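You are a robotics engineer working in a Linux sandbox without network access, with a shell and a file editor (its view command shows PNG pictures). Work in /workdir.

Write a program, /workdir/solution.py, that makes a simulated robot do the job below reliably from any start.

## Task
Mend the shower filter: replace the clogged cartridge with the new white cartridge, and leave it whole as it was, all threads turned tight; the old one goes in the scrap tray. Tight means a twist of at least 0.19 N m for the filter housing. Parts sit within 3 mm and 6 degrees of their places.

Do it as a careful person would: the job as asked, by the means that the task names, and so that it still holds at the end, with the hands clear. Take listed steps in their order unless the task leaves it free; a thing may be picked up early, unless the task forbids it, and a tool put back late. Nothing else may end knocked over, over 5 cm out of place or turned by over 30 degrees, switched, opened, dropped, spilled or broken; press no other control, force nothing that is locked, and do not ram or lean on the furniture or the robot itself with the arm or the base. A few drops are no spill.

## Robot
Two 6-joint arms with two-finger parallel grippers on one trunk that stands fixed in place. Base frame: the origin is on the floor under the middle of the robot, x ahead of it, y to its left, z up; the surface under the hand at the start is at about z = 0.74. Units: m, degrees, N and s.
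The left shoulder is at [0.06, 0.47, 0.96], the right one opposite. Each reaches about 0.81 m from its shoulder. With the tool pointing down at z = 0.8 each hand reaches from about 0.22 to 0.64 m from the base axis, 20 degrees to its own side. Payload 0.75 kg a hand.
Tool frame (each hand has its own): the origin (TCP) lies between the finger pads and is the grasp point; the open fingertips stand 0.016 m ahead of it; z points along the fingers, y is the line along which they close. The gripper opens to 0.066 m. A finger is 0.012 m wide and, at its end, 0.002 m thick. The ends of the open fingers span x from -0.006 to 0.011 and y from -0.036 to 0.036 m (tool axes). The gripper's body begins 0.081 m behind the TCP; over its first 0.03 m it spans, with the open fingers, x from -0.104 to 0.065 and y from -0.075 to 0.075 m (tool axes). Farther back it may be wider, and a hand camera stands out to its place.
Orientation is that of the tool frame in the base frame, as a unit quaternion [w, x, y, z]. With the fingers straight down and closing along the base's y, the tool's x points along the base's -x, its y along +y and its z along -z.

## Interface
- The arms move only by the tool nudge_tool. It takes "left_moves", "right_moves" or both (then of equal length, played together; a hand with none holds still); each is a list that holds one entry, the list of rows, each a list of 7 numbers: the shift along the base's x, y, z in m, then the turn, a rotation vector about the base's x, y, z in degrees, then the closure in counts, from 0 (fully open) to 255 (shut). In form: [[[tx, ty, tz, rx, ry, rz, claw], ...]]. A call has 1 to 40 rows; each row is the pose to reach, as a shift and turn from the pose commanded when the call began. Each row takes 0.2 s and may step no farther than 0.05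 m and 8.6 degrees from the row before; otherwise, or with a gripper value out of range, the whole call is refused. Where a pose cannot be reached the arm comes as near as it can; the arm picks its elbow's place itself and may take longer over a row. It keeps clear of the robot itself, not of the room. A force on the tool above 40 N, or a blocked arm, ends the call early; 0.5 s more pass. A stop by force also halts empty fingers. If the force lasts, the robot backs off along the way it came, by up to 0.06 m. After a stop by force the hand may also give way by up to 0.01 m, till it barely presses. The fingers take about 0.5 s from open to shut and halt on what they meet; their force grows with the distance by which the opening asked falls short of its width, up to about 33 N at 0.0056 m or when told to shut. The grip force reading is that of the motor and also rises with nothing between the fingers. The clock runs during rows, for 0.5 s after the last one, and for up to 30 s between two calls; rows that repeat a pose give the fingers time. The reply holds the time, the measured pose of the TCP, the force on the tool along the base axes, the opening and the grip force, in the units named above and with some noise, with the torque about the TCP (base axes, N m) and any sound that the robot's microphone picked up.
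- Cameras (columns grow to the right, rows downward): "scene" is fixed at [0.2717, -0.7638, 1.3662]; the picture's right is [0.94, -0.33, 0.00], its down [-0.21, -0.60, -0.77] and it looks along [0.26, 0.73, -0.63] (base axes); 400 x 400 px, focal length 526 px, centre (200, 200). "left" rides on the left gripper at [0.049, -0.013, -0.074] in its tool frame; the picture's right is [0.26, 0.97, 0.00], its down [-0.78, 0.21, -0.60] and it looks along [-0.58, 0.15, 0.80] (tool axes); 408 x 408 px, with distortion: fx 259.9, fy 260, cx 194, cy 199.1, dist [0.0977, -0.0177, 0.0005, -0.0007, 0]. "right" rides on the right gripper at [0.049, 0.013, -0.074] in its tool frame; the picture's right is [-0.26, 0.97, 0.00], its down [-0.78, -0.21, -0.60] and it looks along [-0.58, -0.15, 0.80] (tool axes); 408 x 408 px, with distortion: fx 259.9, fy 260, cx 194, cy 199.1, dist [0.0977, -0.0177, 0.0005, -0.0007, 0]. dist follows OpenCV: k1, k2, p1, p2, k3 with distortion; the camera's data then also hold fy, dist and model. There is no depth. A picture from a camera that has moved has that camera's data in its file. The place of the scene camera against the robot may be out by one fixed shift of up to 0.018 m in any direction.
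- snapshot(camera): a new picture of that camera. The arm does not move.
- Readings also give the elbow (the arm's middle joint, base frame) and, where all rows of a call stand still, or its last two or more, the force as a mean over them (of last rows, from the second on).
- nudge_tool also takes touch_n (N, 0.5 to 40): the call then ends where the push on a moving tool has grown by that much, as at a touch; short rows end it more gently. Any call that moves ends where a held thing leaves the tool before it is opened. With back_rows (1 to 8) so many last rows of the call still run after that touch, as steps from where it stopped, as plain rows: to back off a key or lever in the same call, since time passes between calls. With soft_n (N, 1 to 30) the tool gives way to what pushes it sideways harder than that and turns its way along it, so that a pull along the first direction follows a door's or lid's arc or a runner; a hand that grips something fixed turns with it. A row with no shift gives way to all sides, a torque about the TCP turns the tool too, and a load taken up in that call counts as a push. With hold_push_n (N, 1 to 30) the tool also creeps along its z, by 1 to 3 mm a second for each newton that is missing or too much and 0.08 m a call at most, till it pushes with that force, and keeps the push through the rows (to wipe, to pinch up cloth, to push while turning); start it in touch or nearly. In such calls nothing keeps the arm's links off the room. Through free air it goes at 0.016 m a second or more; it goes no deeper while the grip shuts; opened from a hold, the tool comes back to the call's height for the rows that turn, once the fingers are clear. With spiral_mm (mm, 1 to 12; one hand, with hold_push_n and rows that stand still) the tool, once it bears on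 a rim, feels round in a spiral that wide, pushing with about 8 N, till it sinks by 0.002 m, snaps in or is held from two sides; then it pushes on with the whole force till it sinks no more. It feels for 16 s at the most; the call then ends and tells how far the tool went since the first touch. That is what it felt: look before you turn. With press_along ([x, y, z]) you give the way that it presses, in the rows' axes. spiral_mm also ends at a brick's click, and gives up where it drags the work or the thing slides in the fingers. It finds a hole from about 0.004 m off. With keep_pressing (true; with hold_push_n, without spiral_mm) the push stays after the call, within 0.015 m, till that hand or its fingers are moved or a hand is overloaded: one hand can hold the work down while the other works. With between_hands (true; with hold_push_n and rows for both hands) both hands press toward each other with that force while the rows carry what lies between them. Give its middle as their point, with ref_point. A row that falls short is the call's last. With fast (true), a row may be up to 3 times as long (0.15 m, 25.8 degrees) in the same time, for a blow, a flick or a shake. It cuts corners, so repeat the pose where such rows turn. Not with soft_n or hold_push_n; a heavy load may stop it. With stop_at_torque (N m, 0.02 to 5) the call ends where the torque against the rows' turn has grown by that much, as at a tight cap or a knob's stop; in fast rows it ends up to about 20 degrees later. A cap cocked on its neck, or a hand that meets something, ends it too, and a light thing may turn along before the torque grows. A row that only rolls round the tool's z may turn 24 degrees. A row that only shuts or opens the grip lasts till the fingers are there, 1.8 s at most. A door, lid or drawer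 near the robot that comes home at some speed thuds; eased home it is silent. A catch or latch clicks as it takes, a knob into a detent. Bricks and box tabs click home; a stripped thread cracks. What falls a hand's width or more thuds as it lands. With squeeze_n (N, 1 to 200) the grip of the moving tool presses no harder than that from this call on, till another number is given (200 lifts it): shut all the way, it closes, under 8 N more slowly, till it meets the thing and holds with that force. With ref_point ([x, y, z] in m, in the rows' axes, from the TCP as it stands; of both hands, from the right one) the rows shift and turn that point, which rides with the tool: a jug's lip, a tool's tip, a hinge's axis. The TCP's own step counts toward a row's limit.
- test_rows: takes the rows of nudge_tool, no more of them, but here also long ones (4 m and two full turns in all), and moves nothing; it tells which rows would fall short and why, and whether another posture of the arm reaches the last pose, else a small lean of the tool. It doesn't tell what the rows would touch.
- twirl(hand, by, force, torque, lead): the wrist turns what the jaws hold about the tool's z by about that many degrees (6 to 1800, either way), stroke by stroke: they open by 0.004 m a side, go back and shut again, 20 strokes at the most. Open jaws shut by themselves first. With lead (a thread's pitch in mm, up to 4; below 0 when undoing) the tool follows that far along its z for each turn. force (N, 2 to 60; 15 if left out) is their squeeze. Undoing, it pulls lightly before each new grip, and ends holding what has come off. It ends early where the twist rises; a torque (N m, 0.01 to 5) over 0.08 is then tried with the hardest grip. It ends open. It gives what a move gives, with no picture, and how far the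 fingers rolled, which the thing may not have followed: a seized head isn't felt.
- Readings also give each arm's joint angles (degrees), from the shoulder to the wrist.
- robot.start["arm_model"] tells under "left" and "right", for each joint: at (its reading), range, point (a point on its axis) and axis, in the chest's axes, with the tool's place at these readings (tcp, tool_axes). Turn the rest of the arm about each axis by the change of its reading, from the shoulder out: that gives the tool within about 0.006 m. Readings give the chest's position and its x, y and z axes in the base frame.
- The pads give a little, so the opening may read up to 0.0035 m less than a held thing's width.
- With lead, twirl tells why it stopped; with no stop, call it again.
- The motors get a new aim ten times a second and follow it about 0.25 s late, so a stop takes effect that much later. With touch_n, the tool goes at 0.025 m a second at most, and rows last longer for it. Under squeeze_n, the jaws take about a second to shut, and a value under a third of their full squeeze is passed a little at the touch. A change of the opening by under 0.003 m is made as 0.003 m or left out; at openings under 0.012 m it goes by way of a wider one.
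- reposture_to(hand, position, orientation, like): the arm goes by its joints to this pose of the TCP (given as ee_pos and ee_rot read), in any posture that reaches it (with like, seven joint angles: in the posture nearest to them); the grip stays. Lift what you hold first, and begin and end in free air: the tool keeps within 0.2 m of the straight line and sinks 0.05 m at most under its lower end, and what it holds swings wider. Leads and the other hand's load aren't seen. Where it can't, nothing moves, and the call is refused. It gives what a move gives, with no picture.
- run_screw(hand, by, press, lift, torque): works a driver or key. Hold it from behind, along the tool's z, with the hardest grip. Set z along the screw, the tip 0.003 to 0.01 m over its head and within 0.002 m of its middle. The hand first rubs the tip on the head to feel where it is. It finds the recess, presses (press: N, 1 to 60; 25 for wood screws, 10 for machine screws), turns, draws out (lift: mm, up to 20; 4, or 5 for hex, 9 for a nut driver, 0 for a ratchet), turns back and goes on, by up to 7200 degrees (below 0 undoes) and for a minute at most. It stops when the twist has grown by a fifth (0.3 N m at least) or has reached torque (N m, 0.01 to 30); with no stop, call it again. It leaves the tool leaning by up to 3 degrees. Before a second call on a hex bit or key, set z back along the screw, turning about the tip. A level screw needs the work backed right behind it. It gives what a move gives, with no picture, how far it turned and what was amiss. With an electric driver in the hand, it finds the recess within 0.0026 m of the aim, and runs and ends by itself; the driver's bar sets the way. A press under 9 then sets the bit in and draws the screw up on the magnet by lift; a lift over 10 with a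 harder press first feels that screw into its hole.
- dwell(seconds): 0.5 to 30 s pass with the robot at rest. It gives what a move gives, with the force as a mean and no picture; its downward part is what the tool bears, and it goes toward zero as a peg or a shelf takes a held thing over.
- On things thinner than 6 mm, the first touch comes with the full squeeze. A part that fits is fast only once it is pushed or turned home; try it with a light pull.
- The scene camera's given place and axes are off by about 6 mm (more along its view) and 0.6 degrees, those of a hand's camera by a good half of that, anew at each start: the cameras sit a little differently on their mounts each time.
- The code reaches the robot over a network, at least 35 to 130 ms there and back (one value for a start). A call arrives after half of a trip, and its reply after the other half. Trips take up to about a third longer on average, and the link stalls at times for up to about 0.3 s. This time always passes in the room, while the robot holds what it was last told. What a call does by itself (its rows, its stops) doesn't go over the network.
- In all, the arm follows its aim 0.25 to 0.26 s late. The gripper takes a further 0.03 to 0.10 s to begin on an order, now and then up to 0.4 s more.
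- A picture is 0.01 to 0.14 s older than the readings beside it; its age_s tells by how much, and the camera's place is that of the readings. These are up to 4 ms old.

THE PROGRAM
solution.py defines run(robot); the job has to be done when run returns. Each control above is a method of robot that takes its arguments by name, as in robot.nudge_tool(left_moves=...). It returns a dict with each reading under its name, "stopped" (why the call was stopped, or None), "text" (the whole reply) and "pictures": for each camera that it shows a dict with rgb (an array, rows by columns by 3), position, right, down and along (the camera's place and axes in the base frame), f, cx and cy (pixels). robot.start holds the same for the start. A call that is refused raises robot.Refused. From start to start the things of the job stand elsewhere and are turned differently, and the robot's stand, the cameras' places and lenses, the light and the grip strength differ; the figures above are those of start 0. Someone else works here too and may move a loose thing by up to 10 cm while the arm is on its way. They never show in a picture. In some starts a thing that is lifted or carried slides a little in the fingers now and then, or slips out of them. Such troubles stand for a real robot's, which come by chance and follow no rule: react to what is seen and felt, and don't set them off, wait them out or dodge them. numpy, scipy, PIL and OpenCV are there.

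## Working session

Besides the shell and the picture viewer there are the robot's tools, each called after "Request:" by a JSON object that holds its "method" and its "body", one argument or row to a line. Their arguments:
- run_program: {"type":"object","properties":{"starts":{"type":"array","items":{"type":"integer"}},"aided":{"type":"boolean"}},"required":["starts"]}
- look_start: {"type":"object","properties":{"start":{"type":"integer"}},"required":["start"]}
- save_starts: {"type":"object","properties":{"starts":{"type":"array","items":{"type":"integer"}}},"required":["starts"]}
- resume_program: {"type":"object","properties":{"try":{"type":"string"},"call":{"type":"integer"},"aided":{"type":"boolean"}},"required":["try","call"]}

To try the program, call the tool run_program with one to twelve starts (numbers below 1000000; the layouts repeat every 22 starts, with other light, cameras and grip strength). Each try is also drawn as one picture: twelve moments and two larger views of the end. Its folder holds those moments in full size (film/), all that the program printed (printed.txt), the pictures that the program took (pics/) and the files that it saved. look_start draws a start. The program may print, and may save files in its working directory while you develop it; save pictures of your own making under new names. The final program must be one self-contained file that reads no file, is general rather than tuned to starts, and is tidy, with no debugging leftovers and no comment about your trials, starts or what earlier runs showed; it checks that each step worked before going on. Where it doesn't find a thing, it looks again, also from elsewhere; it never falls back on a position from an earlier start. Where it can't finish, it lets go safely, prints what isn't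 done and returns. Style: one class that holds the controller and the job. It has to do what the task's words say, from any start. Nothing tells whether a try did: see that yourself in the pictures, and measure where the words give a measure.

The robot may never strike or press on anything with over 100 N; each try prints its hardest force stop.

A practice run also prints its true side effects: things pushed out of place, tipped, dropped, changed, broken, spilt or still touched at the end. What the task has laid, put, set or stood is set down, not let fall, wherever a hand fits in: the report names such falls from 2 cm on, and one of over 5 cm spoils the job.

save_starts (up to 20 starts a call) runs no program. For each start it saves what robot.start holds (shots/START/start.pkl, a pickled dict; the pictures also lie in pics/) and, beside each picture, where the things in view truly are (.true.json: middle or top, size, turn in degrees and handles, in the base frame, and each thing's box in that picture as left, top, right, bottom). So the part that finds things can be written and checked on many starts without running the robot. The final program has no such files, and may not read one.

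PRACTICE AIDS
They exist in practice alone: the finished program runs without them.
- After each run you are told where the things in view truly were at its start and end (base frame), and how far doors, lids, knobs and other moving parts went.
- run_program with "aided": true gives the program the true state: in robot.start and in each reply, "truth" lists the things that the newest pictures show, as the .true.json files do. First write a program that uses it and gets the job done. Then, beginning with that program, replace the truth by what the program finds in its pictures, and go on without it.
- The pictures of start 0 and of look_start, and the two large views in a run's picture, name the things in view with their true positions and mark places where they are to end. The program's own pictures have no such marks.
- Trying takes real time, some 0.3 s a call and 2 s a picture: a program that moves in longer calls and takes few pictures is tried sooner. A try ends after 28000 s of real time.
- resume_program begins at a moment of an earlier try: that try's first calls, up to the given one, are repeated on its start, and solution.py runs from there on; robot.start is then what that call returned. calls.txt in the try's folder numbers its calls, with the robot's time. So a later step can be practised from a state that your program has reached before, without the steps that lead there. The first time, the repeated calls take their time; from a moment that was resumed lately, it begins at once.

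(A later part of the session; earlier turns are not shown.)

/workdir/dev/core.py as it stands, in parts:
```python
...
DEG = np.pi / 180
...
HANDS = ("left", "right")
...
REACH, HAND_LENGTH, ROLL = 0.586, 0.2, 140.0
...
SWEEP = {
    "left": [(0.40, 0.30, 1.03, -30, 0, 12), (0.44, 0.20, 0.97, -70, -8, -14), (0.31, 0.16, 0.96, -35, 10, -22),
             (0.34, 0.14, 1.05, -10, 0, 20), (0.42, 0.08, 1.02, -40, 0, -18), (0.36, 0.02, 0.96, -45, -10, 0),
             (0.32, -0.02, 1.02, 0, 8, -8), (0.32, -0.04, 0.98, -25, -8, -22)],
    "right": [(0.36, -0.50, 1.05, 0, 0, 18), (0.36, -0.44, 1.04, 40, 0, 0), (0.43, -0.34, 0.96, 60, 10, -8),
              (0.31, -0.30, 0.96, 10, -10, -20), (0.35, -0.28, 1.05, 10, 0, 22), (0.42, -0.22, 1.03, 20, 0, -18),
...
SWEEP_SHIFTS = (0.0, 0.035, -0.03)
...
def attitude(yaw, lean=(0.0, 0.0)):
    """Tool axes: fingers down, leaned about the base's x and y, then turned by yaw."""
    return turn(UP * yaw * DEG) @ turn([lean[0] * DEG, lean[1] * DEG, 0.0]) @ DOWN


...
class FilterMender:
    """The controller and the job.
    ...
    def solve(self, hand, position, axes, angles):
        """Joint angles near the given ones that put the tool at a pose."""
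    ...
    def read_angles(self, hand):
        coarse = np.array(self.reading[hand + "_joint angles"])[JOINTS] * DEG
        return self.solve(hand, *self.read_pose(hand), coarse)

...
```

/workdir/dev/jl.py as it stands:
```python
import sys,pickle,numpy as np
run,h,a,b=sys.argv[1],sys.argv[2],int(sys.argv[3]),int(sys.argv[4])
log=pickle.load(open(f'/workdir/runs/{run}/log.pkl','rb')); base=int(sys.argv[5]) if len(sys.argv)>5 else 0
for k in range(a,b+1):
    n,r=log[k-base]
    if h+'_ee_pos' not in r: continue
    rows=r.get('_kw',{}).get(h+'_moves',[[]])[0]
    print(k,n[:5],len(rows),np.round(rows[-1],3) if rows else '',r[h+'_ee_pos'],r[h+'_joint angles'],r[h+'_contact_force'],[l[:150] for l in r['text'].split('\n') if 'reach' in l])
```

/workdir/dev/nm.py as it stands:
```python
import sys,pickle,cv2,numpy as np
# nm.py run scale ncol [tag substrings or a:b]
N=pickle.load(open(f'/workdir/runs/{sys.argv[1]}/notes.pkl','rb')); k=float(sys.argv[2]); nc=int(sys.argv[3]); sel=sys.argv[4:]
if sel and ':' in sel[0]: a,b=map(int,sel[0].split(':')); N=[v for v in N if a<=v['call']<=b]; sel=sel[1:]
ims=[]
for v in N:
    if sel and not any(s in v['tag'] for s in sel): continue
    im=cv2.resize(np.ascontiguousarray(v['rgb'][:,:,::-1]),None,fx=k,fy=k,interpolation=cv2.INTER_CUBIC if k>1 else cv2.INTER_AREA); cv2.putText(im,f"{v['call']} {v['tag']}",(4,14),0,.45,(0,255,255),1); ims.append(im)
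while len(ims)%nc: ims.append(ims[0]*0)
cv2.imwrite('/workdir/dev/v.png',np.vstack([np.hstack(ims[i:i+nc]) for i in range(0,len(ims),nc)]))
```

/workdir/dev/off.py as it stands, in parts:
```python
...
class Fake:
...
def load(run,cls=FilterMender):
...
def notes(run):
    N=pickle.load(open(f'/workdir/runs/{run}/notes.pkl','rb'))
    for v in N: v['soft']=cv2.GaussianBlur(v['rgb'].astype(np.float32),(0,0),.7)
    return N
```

```bash
cd /workdir/dev && python -c "
from off import *
log=pickle.load(open('/workdir/runs/020_start24/log.pkl','rb')); m=FilterMender(Fake(log[0][1]))
np.set_printoptions(precision=3,suppress=True,linewidth=200)
for h in HANDS:
    a=m.read_angles(h)
    for x,y,z,yaw,*lean in SWEEP[h]:
        d=[np.linalg.norm(np.array([x+s,y,z])-HAND_LENGTH*attitude(yaw,lean)[:,2]-m.shoulder[h]) for s in SWEEP_SHIFTS]
        print(h,(x,y,z,yaw,lean),np.array(d),m.solve(h,np.array([x,y,z]),attitude(yaw,lean),a)/DEG)
import glob
for r in sorted(glob.glob('/workdir/runs/020_*')):
    for f in sorted(glob.glob(r+'/ck_*.pkl'),key=lambda f:int(f.split('ck_')[1][:-4].replace('end','99999')))[1::3]:
        n,s,t,e=pickle.load(open(f,'rb')); print(r[-7:],n,(s['sag']['left']/DEG).round(1),(s['sag']['right']/DEG).round(1))
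"

```

```text
left (0.4, 0.3, 1.03, -30, [0, 12]) [0.498 0.525 0.476] [26.917 12.309 80.564 -0.65  99.151 -3.165]
left (0.44, 0.2, 0.97, -70, [-8, -14]) [0.489 0.517 0.465] [ 28.966  18.557  83.667  15.887  73.003 -45.116]
left (0.31, 0.16, 0.96, -35, [10, -22]) [0.386 0.403 0.374] [ 60.102   0.877 112.022 -22.877  53.185  36.654]
left (0.34, 0.14, 1.05, -10, [0, 20]) [0.561 0.583 0.543] [ 44.552  27.146  55.596  12.24  113.498  37.795]
left (0.42, 0.08, 1.02, -40, [0, -18]) [0.532 0.553 0.515] [48.253 22.5   68.328 -2.674 71.406  8.665]
left (0.36, 0.02, 0.96, -45, [-10, 0]) [0.57  0.591 0.554] [52.672 39.073 50.666  9.919 88.971  7.556]
left (0.32, -0.02, 1.02, 0, [8, -8]) [0.623 0.637 0.612] [ 65.831  52.293  15.671 -11.198 115.617  61.383]
left (0.32, -0.04, 0.98, -25, [-8, -22]) [0.538 0.552 0.527] [65.809 29.397 66.104 -9.103 62.798 43.377]
right (0.36, -0.5, 1.05, 0, [0, 18]) [0.459 0.487 0.435] [ -4.755   0.795  92.875  -1.521 104.323  -4.945]
right (0.36, -0.44, 1.04, 40, [0, 0]) [0.411 0.438 0.39 ] [  5.698 -10.722 105.71   -0.028  85.06  -34.348]
right (0.43, -0.34, 0.96, 60, [10, -8]) [0.442 0.472 0.416] [ 12.935   9.888  97.675  13.097  74.769 -50.829]
right (0.31, -0.3, 0.96, 10, [-10, -20]) [0.32  0.34  0.304] [ 47.238 -13.77  127.509 -23.625  58.302  48.33 ]
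right (0.35, -0.28, 1.05, 10, [0, 22]) [0.499 0.525 0.478] [ 29.154  11.197  80.248   7.498 109.344  20.294]
right (0.42, -0.22, 1.03, 20, [0, -18]) [0.46  0.483 0.44 ] [37.147  4.129 92.552 -5.701 66.23  18.613]
right (0.34, -0.16, 0.96, 35, [10, 2]) [0.462 0.486 0.443] [43.05  13.779 91.802 10.534 75.302  5.24 ]
right (0.4, -0.1, 1.02, -20, [-8, -4]) [0.583 0.604 0.566] [ 49.978  37.026  42.659  -6.718 106.406  68.378]
right (0.32, -0.08, 1.04, 10, [0, 18]) [0.58  0.6   0.564] [ 51.31   34.401  44.828  12.932 113.981  45.167]
right (0.3, -0.02, 0.98, -10, [8, -20]) [0.51  0.522 0.501] [ 68.849  22.598  76.646 -19.127  69.738  83.733]
start23 59 [-0.   1.3  0.3  0.1 -0.2  0.2] [-0.1  0.6  0.2  0.5 -0.  -0.3]
start23 325 [-0.   1.3  0.3  0.1 -0.2  0.2] [ 0.   1.3  0.3 -0.2  0.  -0.1]
start23 370 [-0.   1.3  0.3  0.1 -0.2  0.2] [ 0.1  1.1  0.3 -0.1  0.1  0.1]
start23 415 [-0.   1.3  0.3  0.1 -0.2  0.2] [ 0.   1.1  0.5 -0.1 -0.1 -0.1]
start24 59 [ 0.1  1.6  0.3 -0.1  0.   0.4] [-0.1  0.7  0.5  0.6  0.  -0.2]
start24 375 [ 0.2  1.1  0.7 -0.1 -0.2  0.1] [-0.   1.6  0.4  0.1  0.  -0.1]
start24 551 [ 0.2  1.1  0.7 -0.1 -0.2  0.1] [ 0.   2.  -0.4  0.   0.3 -0. ]
start24 812 [ 0.2  1.1  0.7 -0.1 -0.2  0.1] [ 0.4  2.  -0.1 -0.2  0.2  0.4]
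start26 59 [ -0.  -29.4  62.6  -1.3 -31.1  -1.5] [-0.1  0.8  0.5  0.4 -0.1 -0.2]
start26 344 [-0.2  1.6  0.6  0.2  0.  -0.2] [ 0.1  1.7  0.5  0.  -0.1 -0. ]
start27 59 [  0.1 -26.9  56.4   0.4 -28.5   1.1] [-0.1  0.7  0.5  0.5  0.1 -0.3]
start27 387 [ 0.1  1.4  0.4 -0.  -0.1 -0.1] [ 0.2  0.7  0.9  0.1 -0.3  0. ]
start27 552 [ 0.1  1.4  0.4 -0.  -0.1 -0.1] [ 0.   1.1  0.8  0.1 -0.2  0.2]
start27 815 [ 0.1  1.4  0.4 -0.  -0.1 -0.1] [ 0.1  1.3  0.4 -0.   0.4 -0. ]
start27 869 [ 0.1  1.4  0.4 -0.  -0.1 -0.1] [ 0.1  1.   0.5 -0.   0.2  0.1]
start27 923 [ 0.1  1.4  0.4 -0.  -0.1 -0.1] [ 0.1  1.   0.4 -0.1  0.3  0.1]
start28 59 [ 0.3  1.7 -0.1  0.  -0.1  0.3] [-0.   0.7  0.9  0.3 -0.1 -0.2]
start28 373 [ 0.2  1.2  0.4 -0.   0.2 -0. ] [ 0.1  1.3  1.  -0.  -0.4 -0.2]
start28 509 [ 0.2  1.2  0.4 -0.   0.2 -0. ] [ 0.1  1.2  0.2 -0.2  0.4  0.3]
start28 643 [ 0.2  1.2  0.4 -0.   0.2 -0. ] [-0.4  0.8  0.3 -0.1  0.1 -0.2]
start29 59 [ 0.1  1.1  0.2  0.  -0.1  0.4] [-0.1  0.6  0.3  0.4  0.3 -0. ]
start29 357 [ 0.   1.5  1.  -0.  -0.1 -0.1] [ 0.1  1.5  0.8 -0.  -0.1  0.2]
start29 526 [-0.3  1.5  0.4 -0.1 -0.3 -0.2] [ 0.1  0.6  0.8 -0.1 -0.   0.2]
start29 700 [ 0.1  1.6  0.6 -0.1 -0.   0.1] [-0.   0.6  0.8 -0.1 -0.   0.2]
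start30 59 [ -0.  -24.9  52.8  -0.3 -26.7  -0.2] [-0.2  0.7  0.4  0.5  0.2 -0.2]
start30 369 [ 0.   1.6  0.2  0.1 -0.1 -0.1] [ 0.2  0.7  0.8 -0.1 -0.5 -0. ]
start31 59 [ 0.2  1.3  0.4 -0.1 -0.2  0. ] [-0.1  1.   0.5  0.2  0.  -0.2]
start31 352 [ 0.1  1.3  0.6  0.1 -0.3 -0. ] [ 0.3  1.5  0.5  0.  -0.1  0.2]
start31 522 [ 0.1  1.3  0.6  0.1 -0.3 -0. ] [0.1 1.4 0.4 0.1 0.2 0. ]
start31 765 [ 0.1  1.3  0.6  0.1 -0.3 -0. ] [-0.2  1.2  0.4 -0.  -0.1 -0. ]
start32 59 [  0.1 -12.2  27.   -0.1 -13.3   0.5] [-0.1  0.7  0.1  0.6  0.1 -0.4]
start32 366 [-0.   1.9  0.6 -0.1  0.2  0. ] [ 0.2  1.4  0.7 -0.1 -0.1  0.2]
start32 511 [ 266.3 -725.3 1268.4  714.3 -138.8 -838.7] [ 0.2  1.4  0.4 -0.1  0.5  0.2]
start33 59 [ 0.   1.5  0.2 -0.1 -0.2  0.1] [-0.   0.7  0.3  0.2  0.2 -0.3]
start33 285 [ 0.   1.5  0.2 -0.1 -0.2  0.1] [ 0.5 -0.1  0.1 -1.3  0.6  1.3]
start33 485 [ 0.2  1.7  0.5  0.1 -0.  -0. ] [ 0.1  0.7  0.3 -0.2  0.2  0.1]
start33 659 [ 0.2  1.7  0.5  0.1 -0.  -0. ] [ 0.2  0.8 -0.1 -0.2 -0.2  0.2]
start34 59 [  0.1 -13.9  30.9   0.6 -15.3   1.5] [-0.3  0.7  0.6  0.4  0.2 -0.5]
start34 401 [ 0.2  1.1  0.7  0.  -0.  -0. ] [ 0.3  1.6  0.8 -0.  -0.3  0. ]
start34 568 [ 0.2  1.1  0.7  0.  -0.  -0. ] [ 0.1  1.4  0.2 -0.3 -0.1 -0.1]
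start34 844 [ 0.2  1.1  0.7  0.  -0.  -0. ] [ 0.2  1.5  0.2 -0.1  0.2  0.2]
start35 59 [  0.1 -43.1  89.2   0.1 -45.2   0.5] [-0.2  0.9  0.5  0.3  0.  -0.2]
start35 343 [-0.1 -0.5  1.8 -0.1 -0.5 -0. ] [-0.   1.6  0.6 -0.1 -0.2  0.2]
start35 418 [   0.7 -190.4  221.5  -21.2  -29.2  -56.4] [ 0.1  1.   0.6 -0.1  0.   0.1]
```

```bash
cd /workdir/dev && grep -n "" ../runs/020_start23/dbg.txt | sed -n '/^[0-9]*:3[0-9][0-9] /p' | cut -d: -f2- | cut -c1-200 | head -70
```

```text
310       spot clogged 4 [ 535.6 -337.   803.7] [0.61 0.82] err [-3.4 -3.  -3.3]
310       spot clogged 4 [ 535.8 -342.6  759.2] [0.48 0.3 ] err [ -3.2  -8.6 -47.8]
310    !! take InterruptedError the clogged part was not where it had been
310   !! pick_up InterruptedError the clogged part was not where it had been
310  !! strip InterruptedError the clogged part was not where it had been
310 PRINT Setback: the clogged part was not where it had been
310 recover
310 CHECKPOINT 310
310 strip
310  pick_up right clogged [510.    0.  760.2]
310   take right clogged 5.621 25
313      spot clogged 1 None [0.29 0.  ] 
313    search right clogged
325       spot clogged 4 [ 535.7 -336.8  803.3] [0.63 0.8 ] err [-3.3 -2.8 -3.7]
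325       spot clogged 4 [ 534.8 -342.7  759.5] [0.47 0.32] err [ -4.2  -8.7 -47.5]
325    !! take InterruptedError the clogged part was not where it had been
325   !! pick_up InterruptedError the clogged part was not where it had been
325  !! strip InterruptedError the clogged part was not where it had been
325 PRINT Setback: the clogged part was not where it had been
325 recover
325 CHECKPOINT 325
325 strip
325  pick_up right clogged [510.    0.  760.2]
325   take right clogged 5.642 25
328      spot clogged 1 None [0.28 0.  ] 
328    search right clogged
340       spot clogged 4 [ 535.8 -336.8  803.6] [0.64 0.82] err [-3.2 -2.8 -3.4]
340       spot clogged 4 [ 542.2 -337.9  760.1] [0.49 0.31] err [  3.2  -3.9 -46.9]
340    !! take InterruptedError the clogged part was not where it had been
340   !! pick_up InterruptedError the clogged part was not where it had been
340  !! strip InterruptedError the clogged part was not where it had been
340 PRINT Setback: the clogged part was not where it had been
340 recover
340 CHECKPOINT 340
340 strip
340  pick_up right clogged [510.    0.  760.2]
340   take right clogged 5.636 25
343      spot clogged 1 None [0.27 0.  ] 
343    search right clogged
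355       spot clogged 4 [ 535.7 -336.8  803.2] [0.61 0.8 ] err [-3.3 -2.8 -3.8]
355       spot clogged 4 [ 535.4 -342.4  758.8] [0.46 0.31] err [ -3.6  -8.4 -48.2]
355    !! take InterruptedError the clogged part was not where it had been
355   !! pick_up InterruptedError the clogged part was not where it had been
355  !! strip InterruptedError the clogged part was not where it had been
355 PRINT Setback: the clogged part was not where it had been
355 recover
355 CHECKPOINT 355
355 strip
355  pick_up right clogged [510.    0.  760.2]
355   take right clogged 5.642 25
358      spot clogged 1 None [0.27 0.  ] 
358    search right clogged
370       spot clogged 4 [ 535.7 -336.8  803.4] [0.63 0.83] err [-3.3 -2.8 -3.6]
370       spot clogged 4 [ 535.5 -341.8  759.4] [0.48 0.32] err [ -3.5  -7.8 -47.6]
370    !! take InterruptedError the clogged part was not where it had been
370   !! pick_up InterruptedError the clogged part was not where it had been
370  !! strip InterruptedError the clogged part was not where it had been
370 PRINT Setback: the clogged part was not where it had been
370 recover
370 CHECKPOINT 370
370 strip
370  pick_up right clogged [510.    0.  760.2]
370   take right clogged 5.645 25
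373      spot clogged 1 None [0.23 0.  ] 
373    search right clogged
385       spot clogged 4 [ 535.4 -336.8  803.3] [0.63 0.84] err [-3.6 -2.8 -3.7]
385       spot clogged 4 [ 536.  -342.5  759.4] [0.47 0.31] err [ -3.   -8.5 -47.6]
385    !! take InterruptedError the clogged part was not where it had been
385   !! pick_up InterruptedError the clogged part was not where it had been
385  !! strip InterruptedError the clogged part was not where it had been
```

```bash
cd /workdir/dev && python nm.py 020_start23 0.8 4 280:330 && python -c "
import cv2; print(cv2.imread('v.png').shape)"
```

```text
(1304, 1304, 3)
```

View /workdir/dev/v.png

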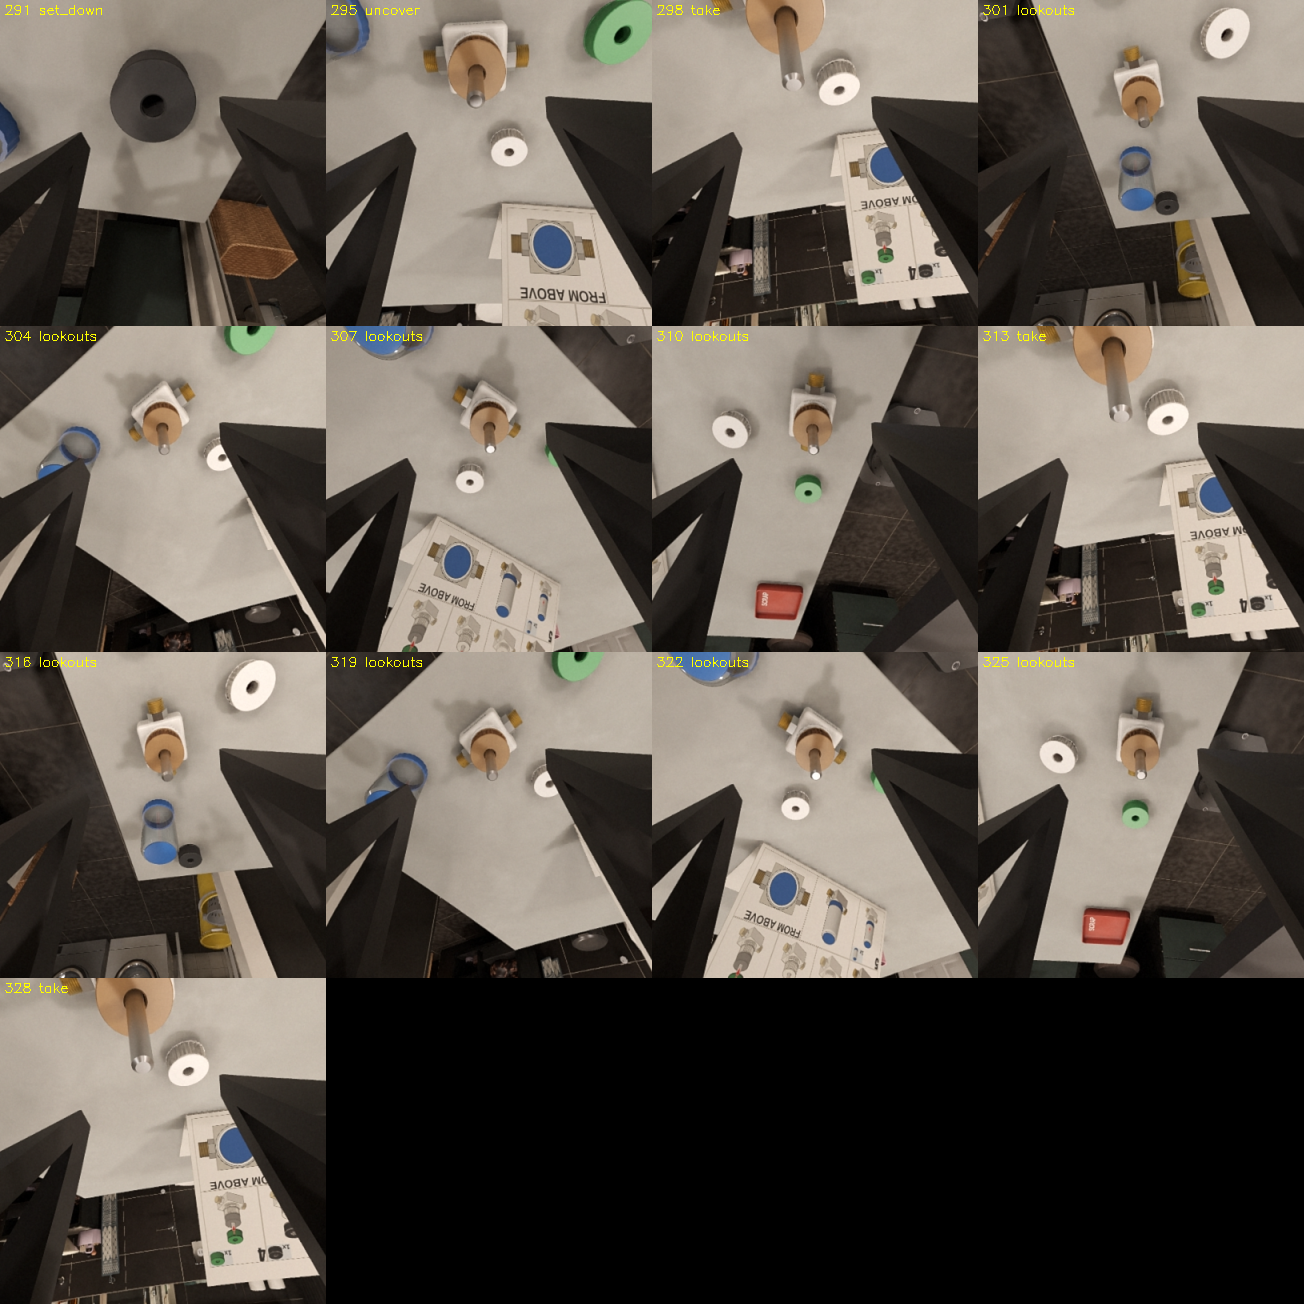

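```bash
cd /workdir/dev && grep -E "spot white|offset_in_hand|  =" ../runs/020_start28/dbg.txt | tail -32 | cut -c1-170; grep -h -A1 -E "offset_in_hand right" ../runs/020_start*/dbg.txt ../runs/019*/dbg.txt | grep spot | cut -c1-120 | sort -k3,3 -s | awk '{print}' | head -60; python nm.py 020_start28 1 3 0:520 offset sight_head
```

```text
586      spot white 1 None [0.33 0.  ] 
586    !! offset_in_hand InterruptedError the white part has slid in the fingers
592     = True tcp [ 380.1 -269.5  762.3] err [0.1 0.5 1.2] F [-1.4, -0.6, 9.8] w 0.046 33.2 white cartridge [ 382 -265  752] y140 t0
598     spot white 1 [ 381.7 -269.2  765.3] [0.84 0.96] err [-1.3 -5.2  0.3]
612       spot white 1 [ 381.4 -269.1  765.7] [0.9  0.97] err [-1.6 -5.1  0.7]
616       spot white 1 [ 381.3 -269.2  765.4] [0.88 0.97] err [-1.7 -5.2  0.4]
618      = False tcp [ 381.8 -269.8  763.8] err [ 0.4 -0.6  0.4] F [1.2, 1.5, 1.8] w 0.066 0.0 
625     = None tcp [ 379.8 -270.4  763. ] err [-0.2 -0.1  0.1] F [1.5, 0.1, -0.1] w 0.046 32.8 white cartridge [ 382 -265  753] y141 t1
626     = None tcp [ 379.7 -271.3  782.1] err [-0.2 -1.   1. ] F [0.5, 0.2, -4.6] w 0.046 33.5 white cartridge [ 382 -266  772] y140 t1
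630   offset_in_hand right
632      spot white 1 None [0.17 0.  ] 
632    !! offset_in_hand InterruptedError the white part has slid in the fingers
637     = True tcp [ 378.5 -268.6  762.2] err [-1.5  1.4  1.1] F [-3.0, -2.2, 10.8] w 0.046 33.4 white cartridge [ 381 -264  753] y141 t0
643     spot white 1 [ 379.6 -268.1  765.3] [0.86 0.97] err [-1.4 -5.1  0.3]
657       spot white 1 [ 379.7 -268.2  765.6] [0.91 1.  ] err [-1.3 -5.2  0.6]
661       spot white 1 [ 379.5 -268.   765.4] [0.88 0.96] err [-1.5 -5.   0.4]
665      = False tcp [ 378.7 -268.4  763.2] err [-0.8 -0.3 -0.1] F [1.9, 1.4, 2.1] w 0.066 0.0 
671     = None tcp [ 379.1 -267.5  763.2] err [-0.  -0.1 -0.1] F [2.0, 0.7, -0.5] w 0.046 33.1 white cartridge [ 381 -263  753] y141 t0
672     = None tcp [ 380.3 -267.1  782.1] err [1.2 0.3 1. ] F [2.5, 2.0, -4.8] w 0.046 32.9 white cartridge [ 382 -262  772] y141 t0
676   offset_in_hand right
678      spot white 1 None [0.26 0.  ] 
678    !! offset_in_hand InterruptedError the white part has slid in the fingers
684     = True tcp [ 380.9 -270.5  762.7] err [ 0.9 -0.5  1.6] F [1.9, -0.6, 13.6] w 0.046 33.2 white cartridge [ 383 -266  752] y140 t0
690     spot white 1 [ 381.7 -270.5  765.2] [0.88 0.97] err [-1.3 -4.5  0.2]
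704       spot white 1 [ 381.3 -270.5  765.6] [0.91 0.99] err [-1.7 -4.5  0.6]
708       spot white 1 [ 381.4 -270.5  765.3] [0.88 0.96] err [-1.6 -4.5  0.3]
711      = False tcp [ 379.8 -271.6  764.6] err [-1.7 -1.1  1.4] F [0.1, 0.4, 2.8] w 0.066 0.1 
715     = None tcp [ 382.5 -269.9  763.8] err [ 0.2  0.1 -0. ] F [-1.4, -1.0, 0.2] w 0.046 32.9 white cartridge [ 384 -265  753] y141 t0
716     = None tcp [ 384.6 -269.3  781.2] err [2.3 0.7 0.1] F [-0.1, 0.5, -4.1] w 0.046 33.3 white cartridge [ 386 -265  770] y141 t0
720   offset_in_hand right
722      spot white 1 None [0.21 0.  ] 
722    !! offset_in_hand InterruptedError the white part has slid in the fingers
470      spot black 1 [ 536.6 -217.4  909.3] [0.5  0.75] err [ 1.6 -5.4 -2.7]
481      spot black 1 [ 504.4 -296.2  909.1] [0.53 0.74] err [ 1.4 -8.2 -1.9]
447      spot black 1 [ 496.8 -194.3  906.4] [0.53 0.57] err [-1.2  8.7 -0.6]
492      spot black 1 [ 434.1 -122.9  902. ] [0.54 0.67] err [-5.9  9.1 -2. ]
501      spot black 1 [ 563.1 -315.1  911.2] [0.5  0.69] err [-1.9 -0.1  1.2]
489      spot black 1 [ 421.3 -110.7  906.6] [0.57 0.75] err [-11.7   3.3  -3.4]
533      spot green 1 [ 534.1 -216.8  912.5] [0.62 0.67] err [ 0.1 -5.8 -1.5]
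533      spot green 1 [ 503.6 -297.4  910. ] [0.68 0.68] err [ 0.6 -7.4  0. ]
502      spot green 1 [ 498.6 -193.1  912.2] [0.68 0.78] err [-1.4  8.9 -0.8]
549      spot green 1 [ 435.1 -121.   914.3] [0.69 0.78] err [-5.9 10.  -1.7]
550      spot green 1 [ 561.7 -316.2  913.6] [0.64 0.67] err [-2.3 -0.2  2.6]
539      spot green 1 [ 421.  -110.8  909.2] [0.67 0.81] err [-11.    2.2  -1.8]
584      spot housing 1 [ 535.1 -219.9  988. ] [0.57 0.71] err [ 0.1 -5.9 -1. ]
589      spot housing 1 [ 502.4 -298.3  985.7] [0.51 0.74] err [ 0.4 -8.3 -0.3]
555      spot housing 1 [ 497.6 -193.2  988.4] [0.47 0.6 ] err [-1.4  8.8 -0.6]
600      spot housing 1 [ 432.9 -119.5  985.3] [0.59 0.69] err [-5.1 10.5 -1.7]
601      spot housing 1 [ 560.  -316.6  989.1] [0.51 0.61] err [-4.  -0.6  3.1]
586      spot housing 1 [ 421.4 -111.7  982.4] [0.45 0.58] err [-11.6   2.3  -1.6]
408      spot white 1 [ 536.3 -215.6  907.8] [0.48 0.81] err [ 0.3 -5.6 -1.2]
419      spot white 1 [ 501.1 -296.1  906.2] [0.57 0.69] err [ 0.1 -8.1 -0.8]
404      spot white 1 None [0.29 0.  ] 
453      spot white 1 None [0.15 0.  ] 
498      spot white 1 None [0.26 0.  ] 
543      spot white 1 None [0.21 0.  ] 
586      spot white 1 None [0.33 0.  ] 
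632      spot white 1 None [0.17 0.  ] 
678      spot white 1 None [0.26 0.  ] 
722      spot white 1 None [0.21 0.  ] 
387      spot white 1 [ 497.1 -194.4  905.7] [0.68 0.78] err [-0.9  8.6 -0.3]
433      spot white 1 [ 431.8 -120.5  906.1] [0.66 0.81] err [-5.2  9.5 -0.9]
450      spot white 1 [ 559.9 -315.4  910.8] [0.43 0.72] err [-2.1 -0.4  2.8]
434      spot white 1 [ 420.5 -111.4  907.5] [0.63 0.75] err [-11.5   2.6  -1.5]
```

View /workdir/dev/v.png

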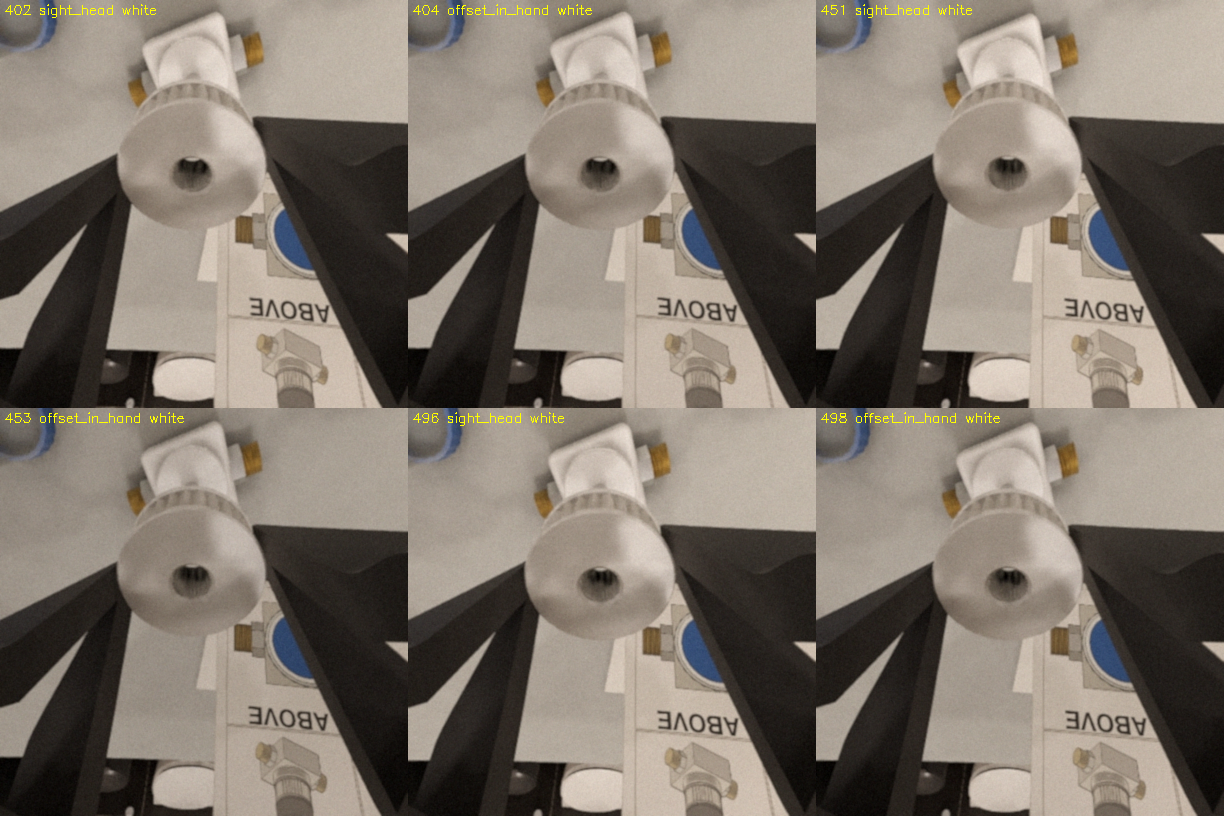

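```bash
cd /workdir/dev && grep -E "within_tray|PRINT|scrap|pick_up left|spot clogged" ../runs/020_start29/dbg.txt | tail -32 | cut -c1-170; python - <<'E'
import pickle,cv2,numpy as np
ims=[]
for r in ('020_start29','020_start30','020_start24','020_start31'):
    N=pickle.load(open(f'/workdir/runs/{r}/notes.pkl','rb'))
    S=[v for v in N if v['tag'].startswith('scrap')][:2]
    for v in S:
        im=np.ascontiguousarray(v['rgb'][:,:,::-1]); cv2.putText(im,f"{r[-2:]} {v['call']} {v['tag']}",(4,14),0,.45,(0,255,255),1); ims.append(cv2.resize(im,None,fx=.8,fy=.8))
while len(ims)%4: ims.append(ims[0]*0)
cv2.imwrite('v.png',np.vstack([np.hstack(ims[i:i+4]) for i in range(0,len(ims),4)]))
E
```

```text
526 scrap
552  pick_up left clogged [421.6  61.3 772.4]
555      spot clogged 1 [277.9   1.6 772.4] [0.79 0.9 ] err [-2.1  1.6  7.4]
559      spot clogged 1 [277.9   1.4 771.6] [0.8  0.97] err [-2.1  1.4  6.6]
572  within_tray {'hand': 'left', 'rgb': array([[[193, 18 [421.6  61.3 772.4]
572  !! scrap InterruptedError the scrap tray has moved
572 PRINT Setback: the scrap tray has moved
582     spot clogged 1 [279.5  -0.9 771.3] [0.7  0.94] err [-1.5  2.1  6.3]
582 scrap
608  pick_up left clogged [421.9  61.5 772.4]
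611      spot clogged 1 [279.4  -0.8 772.2] [0.81 0.9 ] err [-1.6  2.2  7.2]
615      spot clogged 1 [279.2  -1.  771.4] [0.79 0.94] err [-1.8  2.   6.4]
632  within_tray {'hand': 'left', 'rgb': array([[[176, 17 [421.9  61.5 772.4]
632  !! scrap InterruptedError the scrap tray has moved
632 PRINT Setback: the scrap tray has moved
644     spot clogged 1 [282.3  -4.8 771.6] [0.76 0.89] err [-1.7  2.2  6.6]
644 scrap
670  pick_up left clogged [421.9  61.3 772.4]
673      spot clogged 1 [282.3  -5.  772.6] [0.8 0.9] err [-1.7  2.   7.6]
677      spot clogged 1 [282.6  -4.8 771.6] [0.76 0.93] err [-1.4  2.2  6.6]
689  within_tray {'hand': 'left', 'rgb': array([[[185, 18 [421.9  61.3 772.4]
689  !! scrap InterruptedError the scrap tray has moved
689 PRINT Setback: the scrap tray has moved
700     spot clogged 1 [280.6  -0.4 771.3] [0.74 0.9 ] err [-1.4  1.6  6.3]
700 scrap
726  pick_up left clogged [421.7  61.3 772.4]
729      spot clogged 1 [280.6  -0.3 772.3] [0.81 0.88] err [-1.4  1.7  7.3]
733      spot clogged 1 [280.3  -0.3 771.5] [0.79 0.89] err [-1.7  1.7  6.5]
744  within_tray {'hand': 'left', 'rgb': array([[[176, 17 [421.7  61.3 772.4]
744  !! scrap InterruptedError the scrap tray has moved
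744 PRINT Setback: the scrap tray has moved
744 PRINT Stopped: too many setbacks. Not done: scrapping the clogged cartridge, putting the filter together, tightening the housing, putting the filter back in its place
```

View /workdir/dev/v.png

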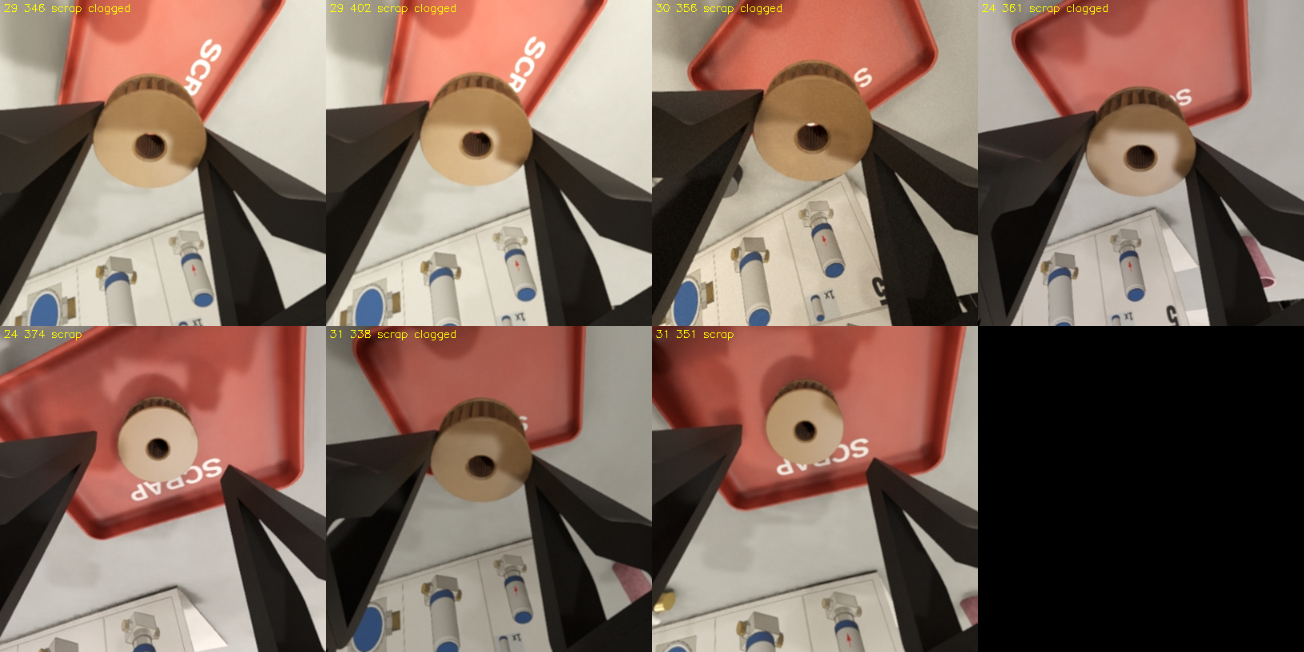

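```bash
cd /workdir/dev && awk '$1>=765 && $1<=850' ../runs/020_start27/dbg.txt | grep -v " tw " | cut -c1-190 | head -60; echo; awk '$1>=59 && $1<=125' ../runs/020_start33/dbg.txt | grep -v " tw " | cut -c1-220 | head -50
```

```text
765   = 0.439 tcp [ 495.9 -300.6  835.7] err [-1.4 -1.  -9.1] F [4.5, 2.1, 18.8] w 0.0574 22.9 filter housing [ 496 -292  821] y-98 t0
765  release right
769  gauge housing 1
780     spot housing 3 [ 495.2 -301.2  873.3] [0.82 0.69] err [ 0.2 -8.2  0.3]
780 CHECKPOINT 780
780 put_back
780  sight_head [ 495.2 -301.2  923.3]
783     head 1 ([ 493.7 -301.2  754.1] 88) 0.52 [ 495.2 -301.2  863.1] head [ 495 -293  801] y-89 t0
783  shift_filter [ 495.2 -301.2  873.3] 6.000
783   take right housing 18.208 0
786      spot housing 1 [ 494.9 -301.1  873.8] [0.83 0.85] err [-0.1 -8.1  0.8]
790      spot housing 1 [ 494.6 -300.8  873.4] [0.82 0.83] err [-0.4 -7.8  0.4]
791    lower right 0.845 0.027
793     = False tcp [ 492.3 -300.4  844.5] err [-2.3  0.4 -0.9] F [0.4, -0.6, 1.9] w 0.066 0.1 
800    = None tcp [ 494.2 -300.5  844.6] err [ 0.  0. -0.] F [2.0, 0.9, -0.4] w 0.0574 25.4 filter housing [ 495 -292  822] y-98 t0
802   touch_down right [ 495.2 -301.2  873.3]
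803    lower right 0.815
809     = True tcp [ 496.6 -300.9  843.7] err [1.5 0.3 7.1] F [-3.9, -2.4, 15.2] w 0.0574 25.0 filter housing [ 496 -293  822] y-91 t1
809    release right
815     spot housing 1 [ 553.8 -293.6  872.8] [0.7  0.33] err [58.8 -0.6 -0.2]
815   !! shift_filter InterruptedError the housing part has moved by 0.058 m
815  !! put_back InterruptedError the housing part has moved by 0.058 m
815 PRINT Setback: the housing part has moved by 0.058 m
815 recover
815 CHECKPOINT 815
815 put_back
815  sight_head [ 553.8 -293.6  922.8]
818     head 1 None 0.0 [ 553.8 -293.6  863.1] head [ 495 -293  801] y-82 t0
821     head 1 None 0.0 [ 553.8 -293.6  863.1] head [ 495 -293  801] y-82 t0
824     head 1 None 0.0 [ 553.8 -293.6  863.1] head [ 495 -293  801] y-82 t0
827     head 1 None 0.0 [ 553.8 -293.6  863.1] head [ 495 -293  801] y-82 t0
830     head 1 None 0.0 [ 553.8 -293.6  863.1] head [ 495 -293  801] y-82 t0
833     head 1 None 0.0 [ 553.8 -293.6  863.1] head [ 495 -293  801] y-82 t0
833   !! sight_head InterruptedError the filter is not where it was measured
833  !! put_back InterruptedError the filter is not where it was measured
833 PRINT Setback: the filter is not where it was measured
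833 recover
833 CHECKPOINT 833
833 put_back
833  sight_head [ 553.8 -293.6  922.8]
836     head 1 None 0.0 [ 553.8 -293.6  863.1] head [ 495 -293  801] y-82 t0
839     head 1 None 0.0 [ 553.8 -293.6  863.1] head [ 495 -293  801] y-82 t0
842     head 1 None 0.0 [ 553.8 -293.6  863.1] head [ 495 -293  801] y-82 t0
845     head 1 None 0.0 [ 553.8 -293.6  863.1] head [ 495 -293  801] y-82 t0
848     head 1 None 0.0 [ 553.8 -293.6  863.1] head [ 495 -293  801] y-82 t0

59  calibrate right <10v>
59    spot housing 10 [514.1 -95.  869.7] [0.78 0.5 ] err [-6.9  9.  -3.3]
59    spot white 10 [ 479.8 -276.7  762.8] [0.93 0.65] err [-4.2  8.3 -2.2]
59    head 10 ([511.6 -97.5 755. ] 128) 0.43 [514.1 -95.  869.7] head [ 521 -104  801] y-52 t0
59 CHECKPOINT 59
59 open_filter
59  draw_near
59   shift_filter [ 460.  -140.   870.2]
59    take right housing 39.541 10
62       spot housing 1 [514.7 -94.3 870.6] [0.7  0.82] err [-6.3  9.7 -2.4]
66       spot housing 1 [514.6 -94.7 870.7] [0.67 0.72] err [-6.4  9.3 -2.3]
69     lower right 0.843 0.027
71      = False tcp [512.7 -96.2 836.7] err [-1.8 -1.5 -5.9] F [-0.1, 0.9, 2.8] w 0.066 0.1 
81     = None tcp [514.5 -94.5 841.7] err [0. 0. 0.] F [2.9, 2.8, -0.4] w 0.0571 33.0 filter housing [ 521 -104  821] y-52 t0
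83    touch_down right [ 460.  -140.   869.7]
84    >> nudge_tool ['stops so far: 1', 'stopped in row 3 (right hand): the arm was blocked; the commanded pose is now the measured one']
84     !! touch_down InterruptedError stopped in row 3 (right hand): the arm was blocked; the commanded pose is now the measured one
84    !! shift_filter InterruptedError stopped in row 3 (right hand): the arm was blocked; the commanded pose is now the measured one
84   !! draw_near InterruptedError stopped in row 3 (right hand): the arm was blocked; the commanded pose is now the measured one
84  !! open_filter InterruptedError stopped in row 3 (right hand): the arm was blocked; the commanded pose is now the measured one
84 PRINT Setback: stopped in row 3 (right hand): the arm was blocked; the commanded pose is now the measured one
84 recover
84  lower right 0.832
85    >> nudge_tool ['stops so far: 1']
86    >> nudge_tool ['stops so far: 1']
87    >> nudge_tool ['stops so far: 1']
87   = True tcp [ 457.1 -140.1  841.7] err [ 2.5  3.5 10. ] F [-6.8, -4.8, 9.3] w 0.0571 33.0 filter housing [ 462 -148  821] y-52 t0
87  release right
88    >> nudge_tool ['stops so far: 1']
89    >> nudge_tool ['stops so far: 1']
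90    >> nudge_tool ['stops so far: 1']
91    >> nudge_tool ['stops so far: 1']
91 CHECKPOINT 91
91 open_filter
91  draw_near
91   shift_filter [ 460.  -140.   870.2]
91    take right housing 39.534 10
92    >> nudge_tool ['stops so far: 1']
93    >> nudge_tool ['stops so far: 1']
94       spot housing 1 None [0.05 0.  ] 
94     search right housing
95    >> nudge_tool ['stops so far: 1']
96    >> nudge_tool ['stops so far: 1']
98    >> nudge_tool ['stops so far: 1']
99    >> nudge_tool ['stops so far: 1']
101    >> nudge_tool ['stops so far: 1']
102    >> nudge_tool ['stops so far: 1']
104    >> nudge_tool ['stops so far: 1']
105    >> nudge_tool ['stops so far: 1']
106        spot housing 4 [ 458.8 -138.8  871.6] [0.87 0.31] err [-4.2  8.2 -1.4]
```

```bash
cd /workdir/dev && python jl.py 020_start33 right 79 88 | tr -d '\n' | sed 's/\] \[\]/]\n/g' | cut -c1-260; python -c "
import pickle,numpy as np
np.set_printoptions(precision=4,suppress=True,linewidth=200)
log=pickle.load(open('/workdir/runs/020_start33/log.pkl','rb'))
for k in (83,84): print(np.array(log[k][1]['_kw']['right_moves'][0]))
"; python nm.py 020_start27 1 3 786:818
```

```text
79 nudge 1 [  0.   0.   0.   0.   0.   0. 255.] [0.5209, -0.1007, 0.8452] [39.5, 48.3, 0.0, 55.9, -2.7, 65.4, -2.1] [-0.3, -0.4, -1.1]
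80 nudge 2 [-0.00e+00  0.00e+00 -1.00e-03  3.00e-03  1.00e-03  6.00e-03  2.55e+02] [0.521, -0.1007, 0.8452] [39.5, 48.3, 0.0, 55.9, -2.7, 65.4, -2.1] [-3.4, -3.9, 0.6]
81 nudge 2 [ 0.00e+00 -0.00e+00  0.00e+00 -1.00e-03 -0.00e+00 -1.00e-03  2.55e+02] [0.521, -0.1007, 0.8452] [39.5, 48.3, 0.0, 55.9, -2.7, 65.4, -2.1] [2.9, 2.8, -0.4]
82 nudge 6 [ 1.00e-03  1.00e-03  3.20e-02  6.36e-01 -8.16e-01 -1.57e-01  2.55e+02] [0.5194, -0.1024, 0.8537] [39.5, 48.3, 0.0, 54.1, -2.7, 68.6, -2.0] [1.8, 1.6, -8.9]
83 nudge 8 [-5.60e-02 -4.50e-02  4.00e-03  6.09e-01 -4.99e-01  6.09e-01  2.55e+02] [0.4625, -0.1477, 0.8448] [39.6, 34.0, 0.0, 82.3, -3.0, 55.3, -2.0] [22.3, 17.5, -14.6]
84 nudge 3 [ 2.000e-03  2.000e-03  1.700e-02  1.099e+00 -1.232e+00 -4.100e-02  2.550e+02] [0.4606, -0.1493, 0.8461] [39.5, 33.9, 0.0, 82.1, -2.6, 56.3, -2.2] [-2.1, -2.1, -3.0]
85 nudge 2 [ 6.000e-03  5.000e-03  3.200e-02  2.796e+00 -3.168e+00 -1.370e-01  2.550e+02] [0.4636, -0.1465, 0.8596] [39.6, 32.5, 0.0, 82.1, -2.7, 55.9, -2.1] [4.3, 3.3, -8.6]
86 nudge 2 [-3.000e-03 -2.000e-03 -2.400e-02 -1.210e+00  1.496e+00  3.900e-02  2.550e+02] [0.4638, -0.1464, 0.8556] [39.6, 32.6, 0.0, 82.7, -2.6, 54.8, -2.1] [-0.8, -0.2, -1.4]
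87 nudge 2 [-3.000e-03 -3.000e-03 -2.100e-02 -1.386e+00  1.688e+00  8.000e-03  2.550e+02] [0.463, -0.1456, 0.8447] [39.7, 33.9, 0.0, 82.7, -2.7, 54.2, -2.3] [-6.8, -4.8, 9.3]
88 nudge 2 [ 5.000e-03  6.000e-03  1.900e-02  1.573e+00 -2.055e+00  3.460e-01  2.550e+02] [0.4634, -0.1451, 0.8447] [39.7, 33.9, 0.0, 82.6, -2.8, 54.1, -2.0] [4.6, 4.0, -0.2]
[[ -0.0045  -0.0036   0.0086   0.5098  -0.6012   0.0693 255.    ]
 [ -0.01    -0.0081   0.0082   0.5184  -0.5915   0.1433 255.    ]
 [ -0.0192  -0.0155   0.0074   0.5344  -0.5742   0.2552 255.    ]
 [ -0.0283  -0.023    0.0067   0.5518  -0.5561   0.3557 255.    ]
 [ -0.0375  -0.0304   0.006    0.5703  -0.5373   0.4471 255.    ]
 [ -0.0466  -0.0378   0.0052   0.5895  -0.5182   0.531  255.    ]
 [ -0.0526  -0.0427   0.0047   0.6023  -0.5056   0.5821 255.    ]
 [ -0.0558  -0.0453   0.0045   0.6093  -0.4988   0.6086 255.    ]]
[[  0.0041   0.0025   0.0261   1.8286  -1.9563  -0.0594 255.    ]
 [  0.0041   0.0025   0.0261   1.8286  -1.9563  -0.0594 255.    ]
 [  0.0019   0.0018   0.0166   1.0991  -1.2323  -0.041  255.    ]]
```

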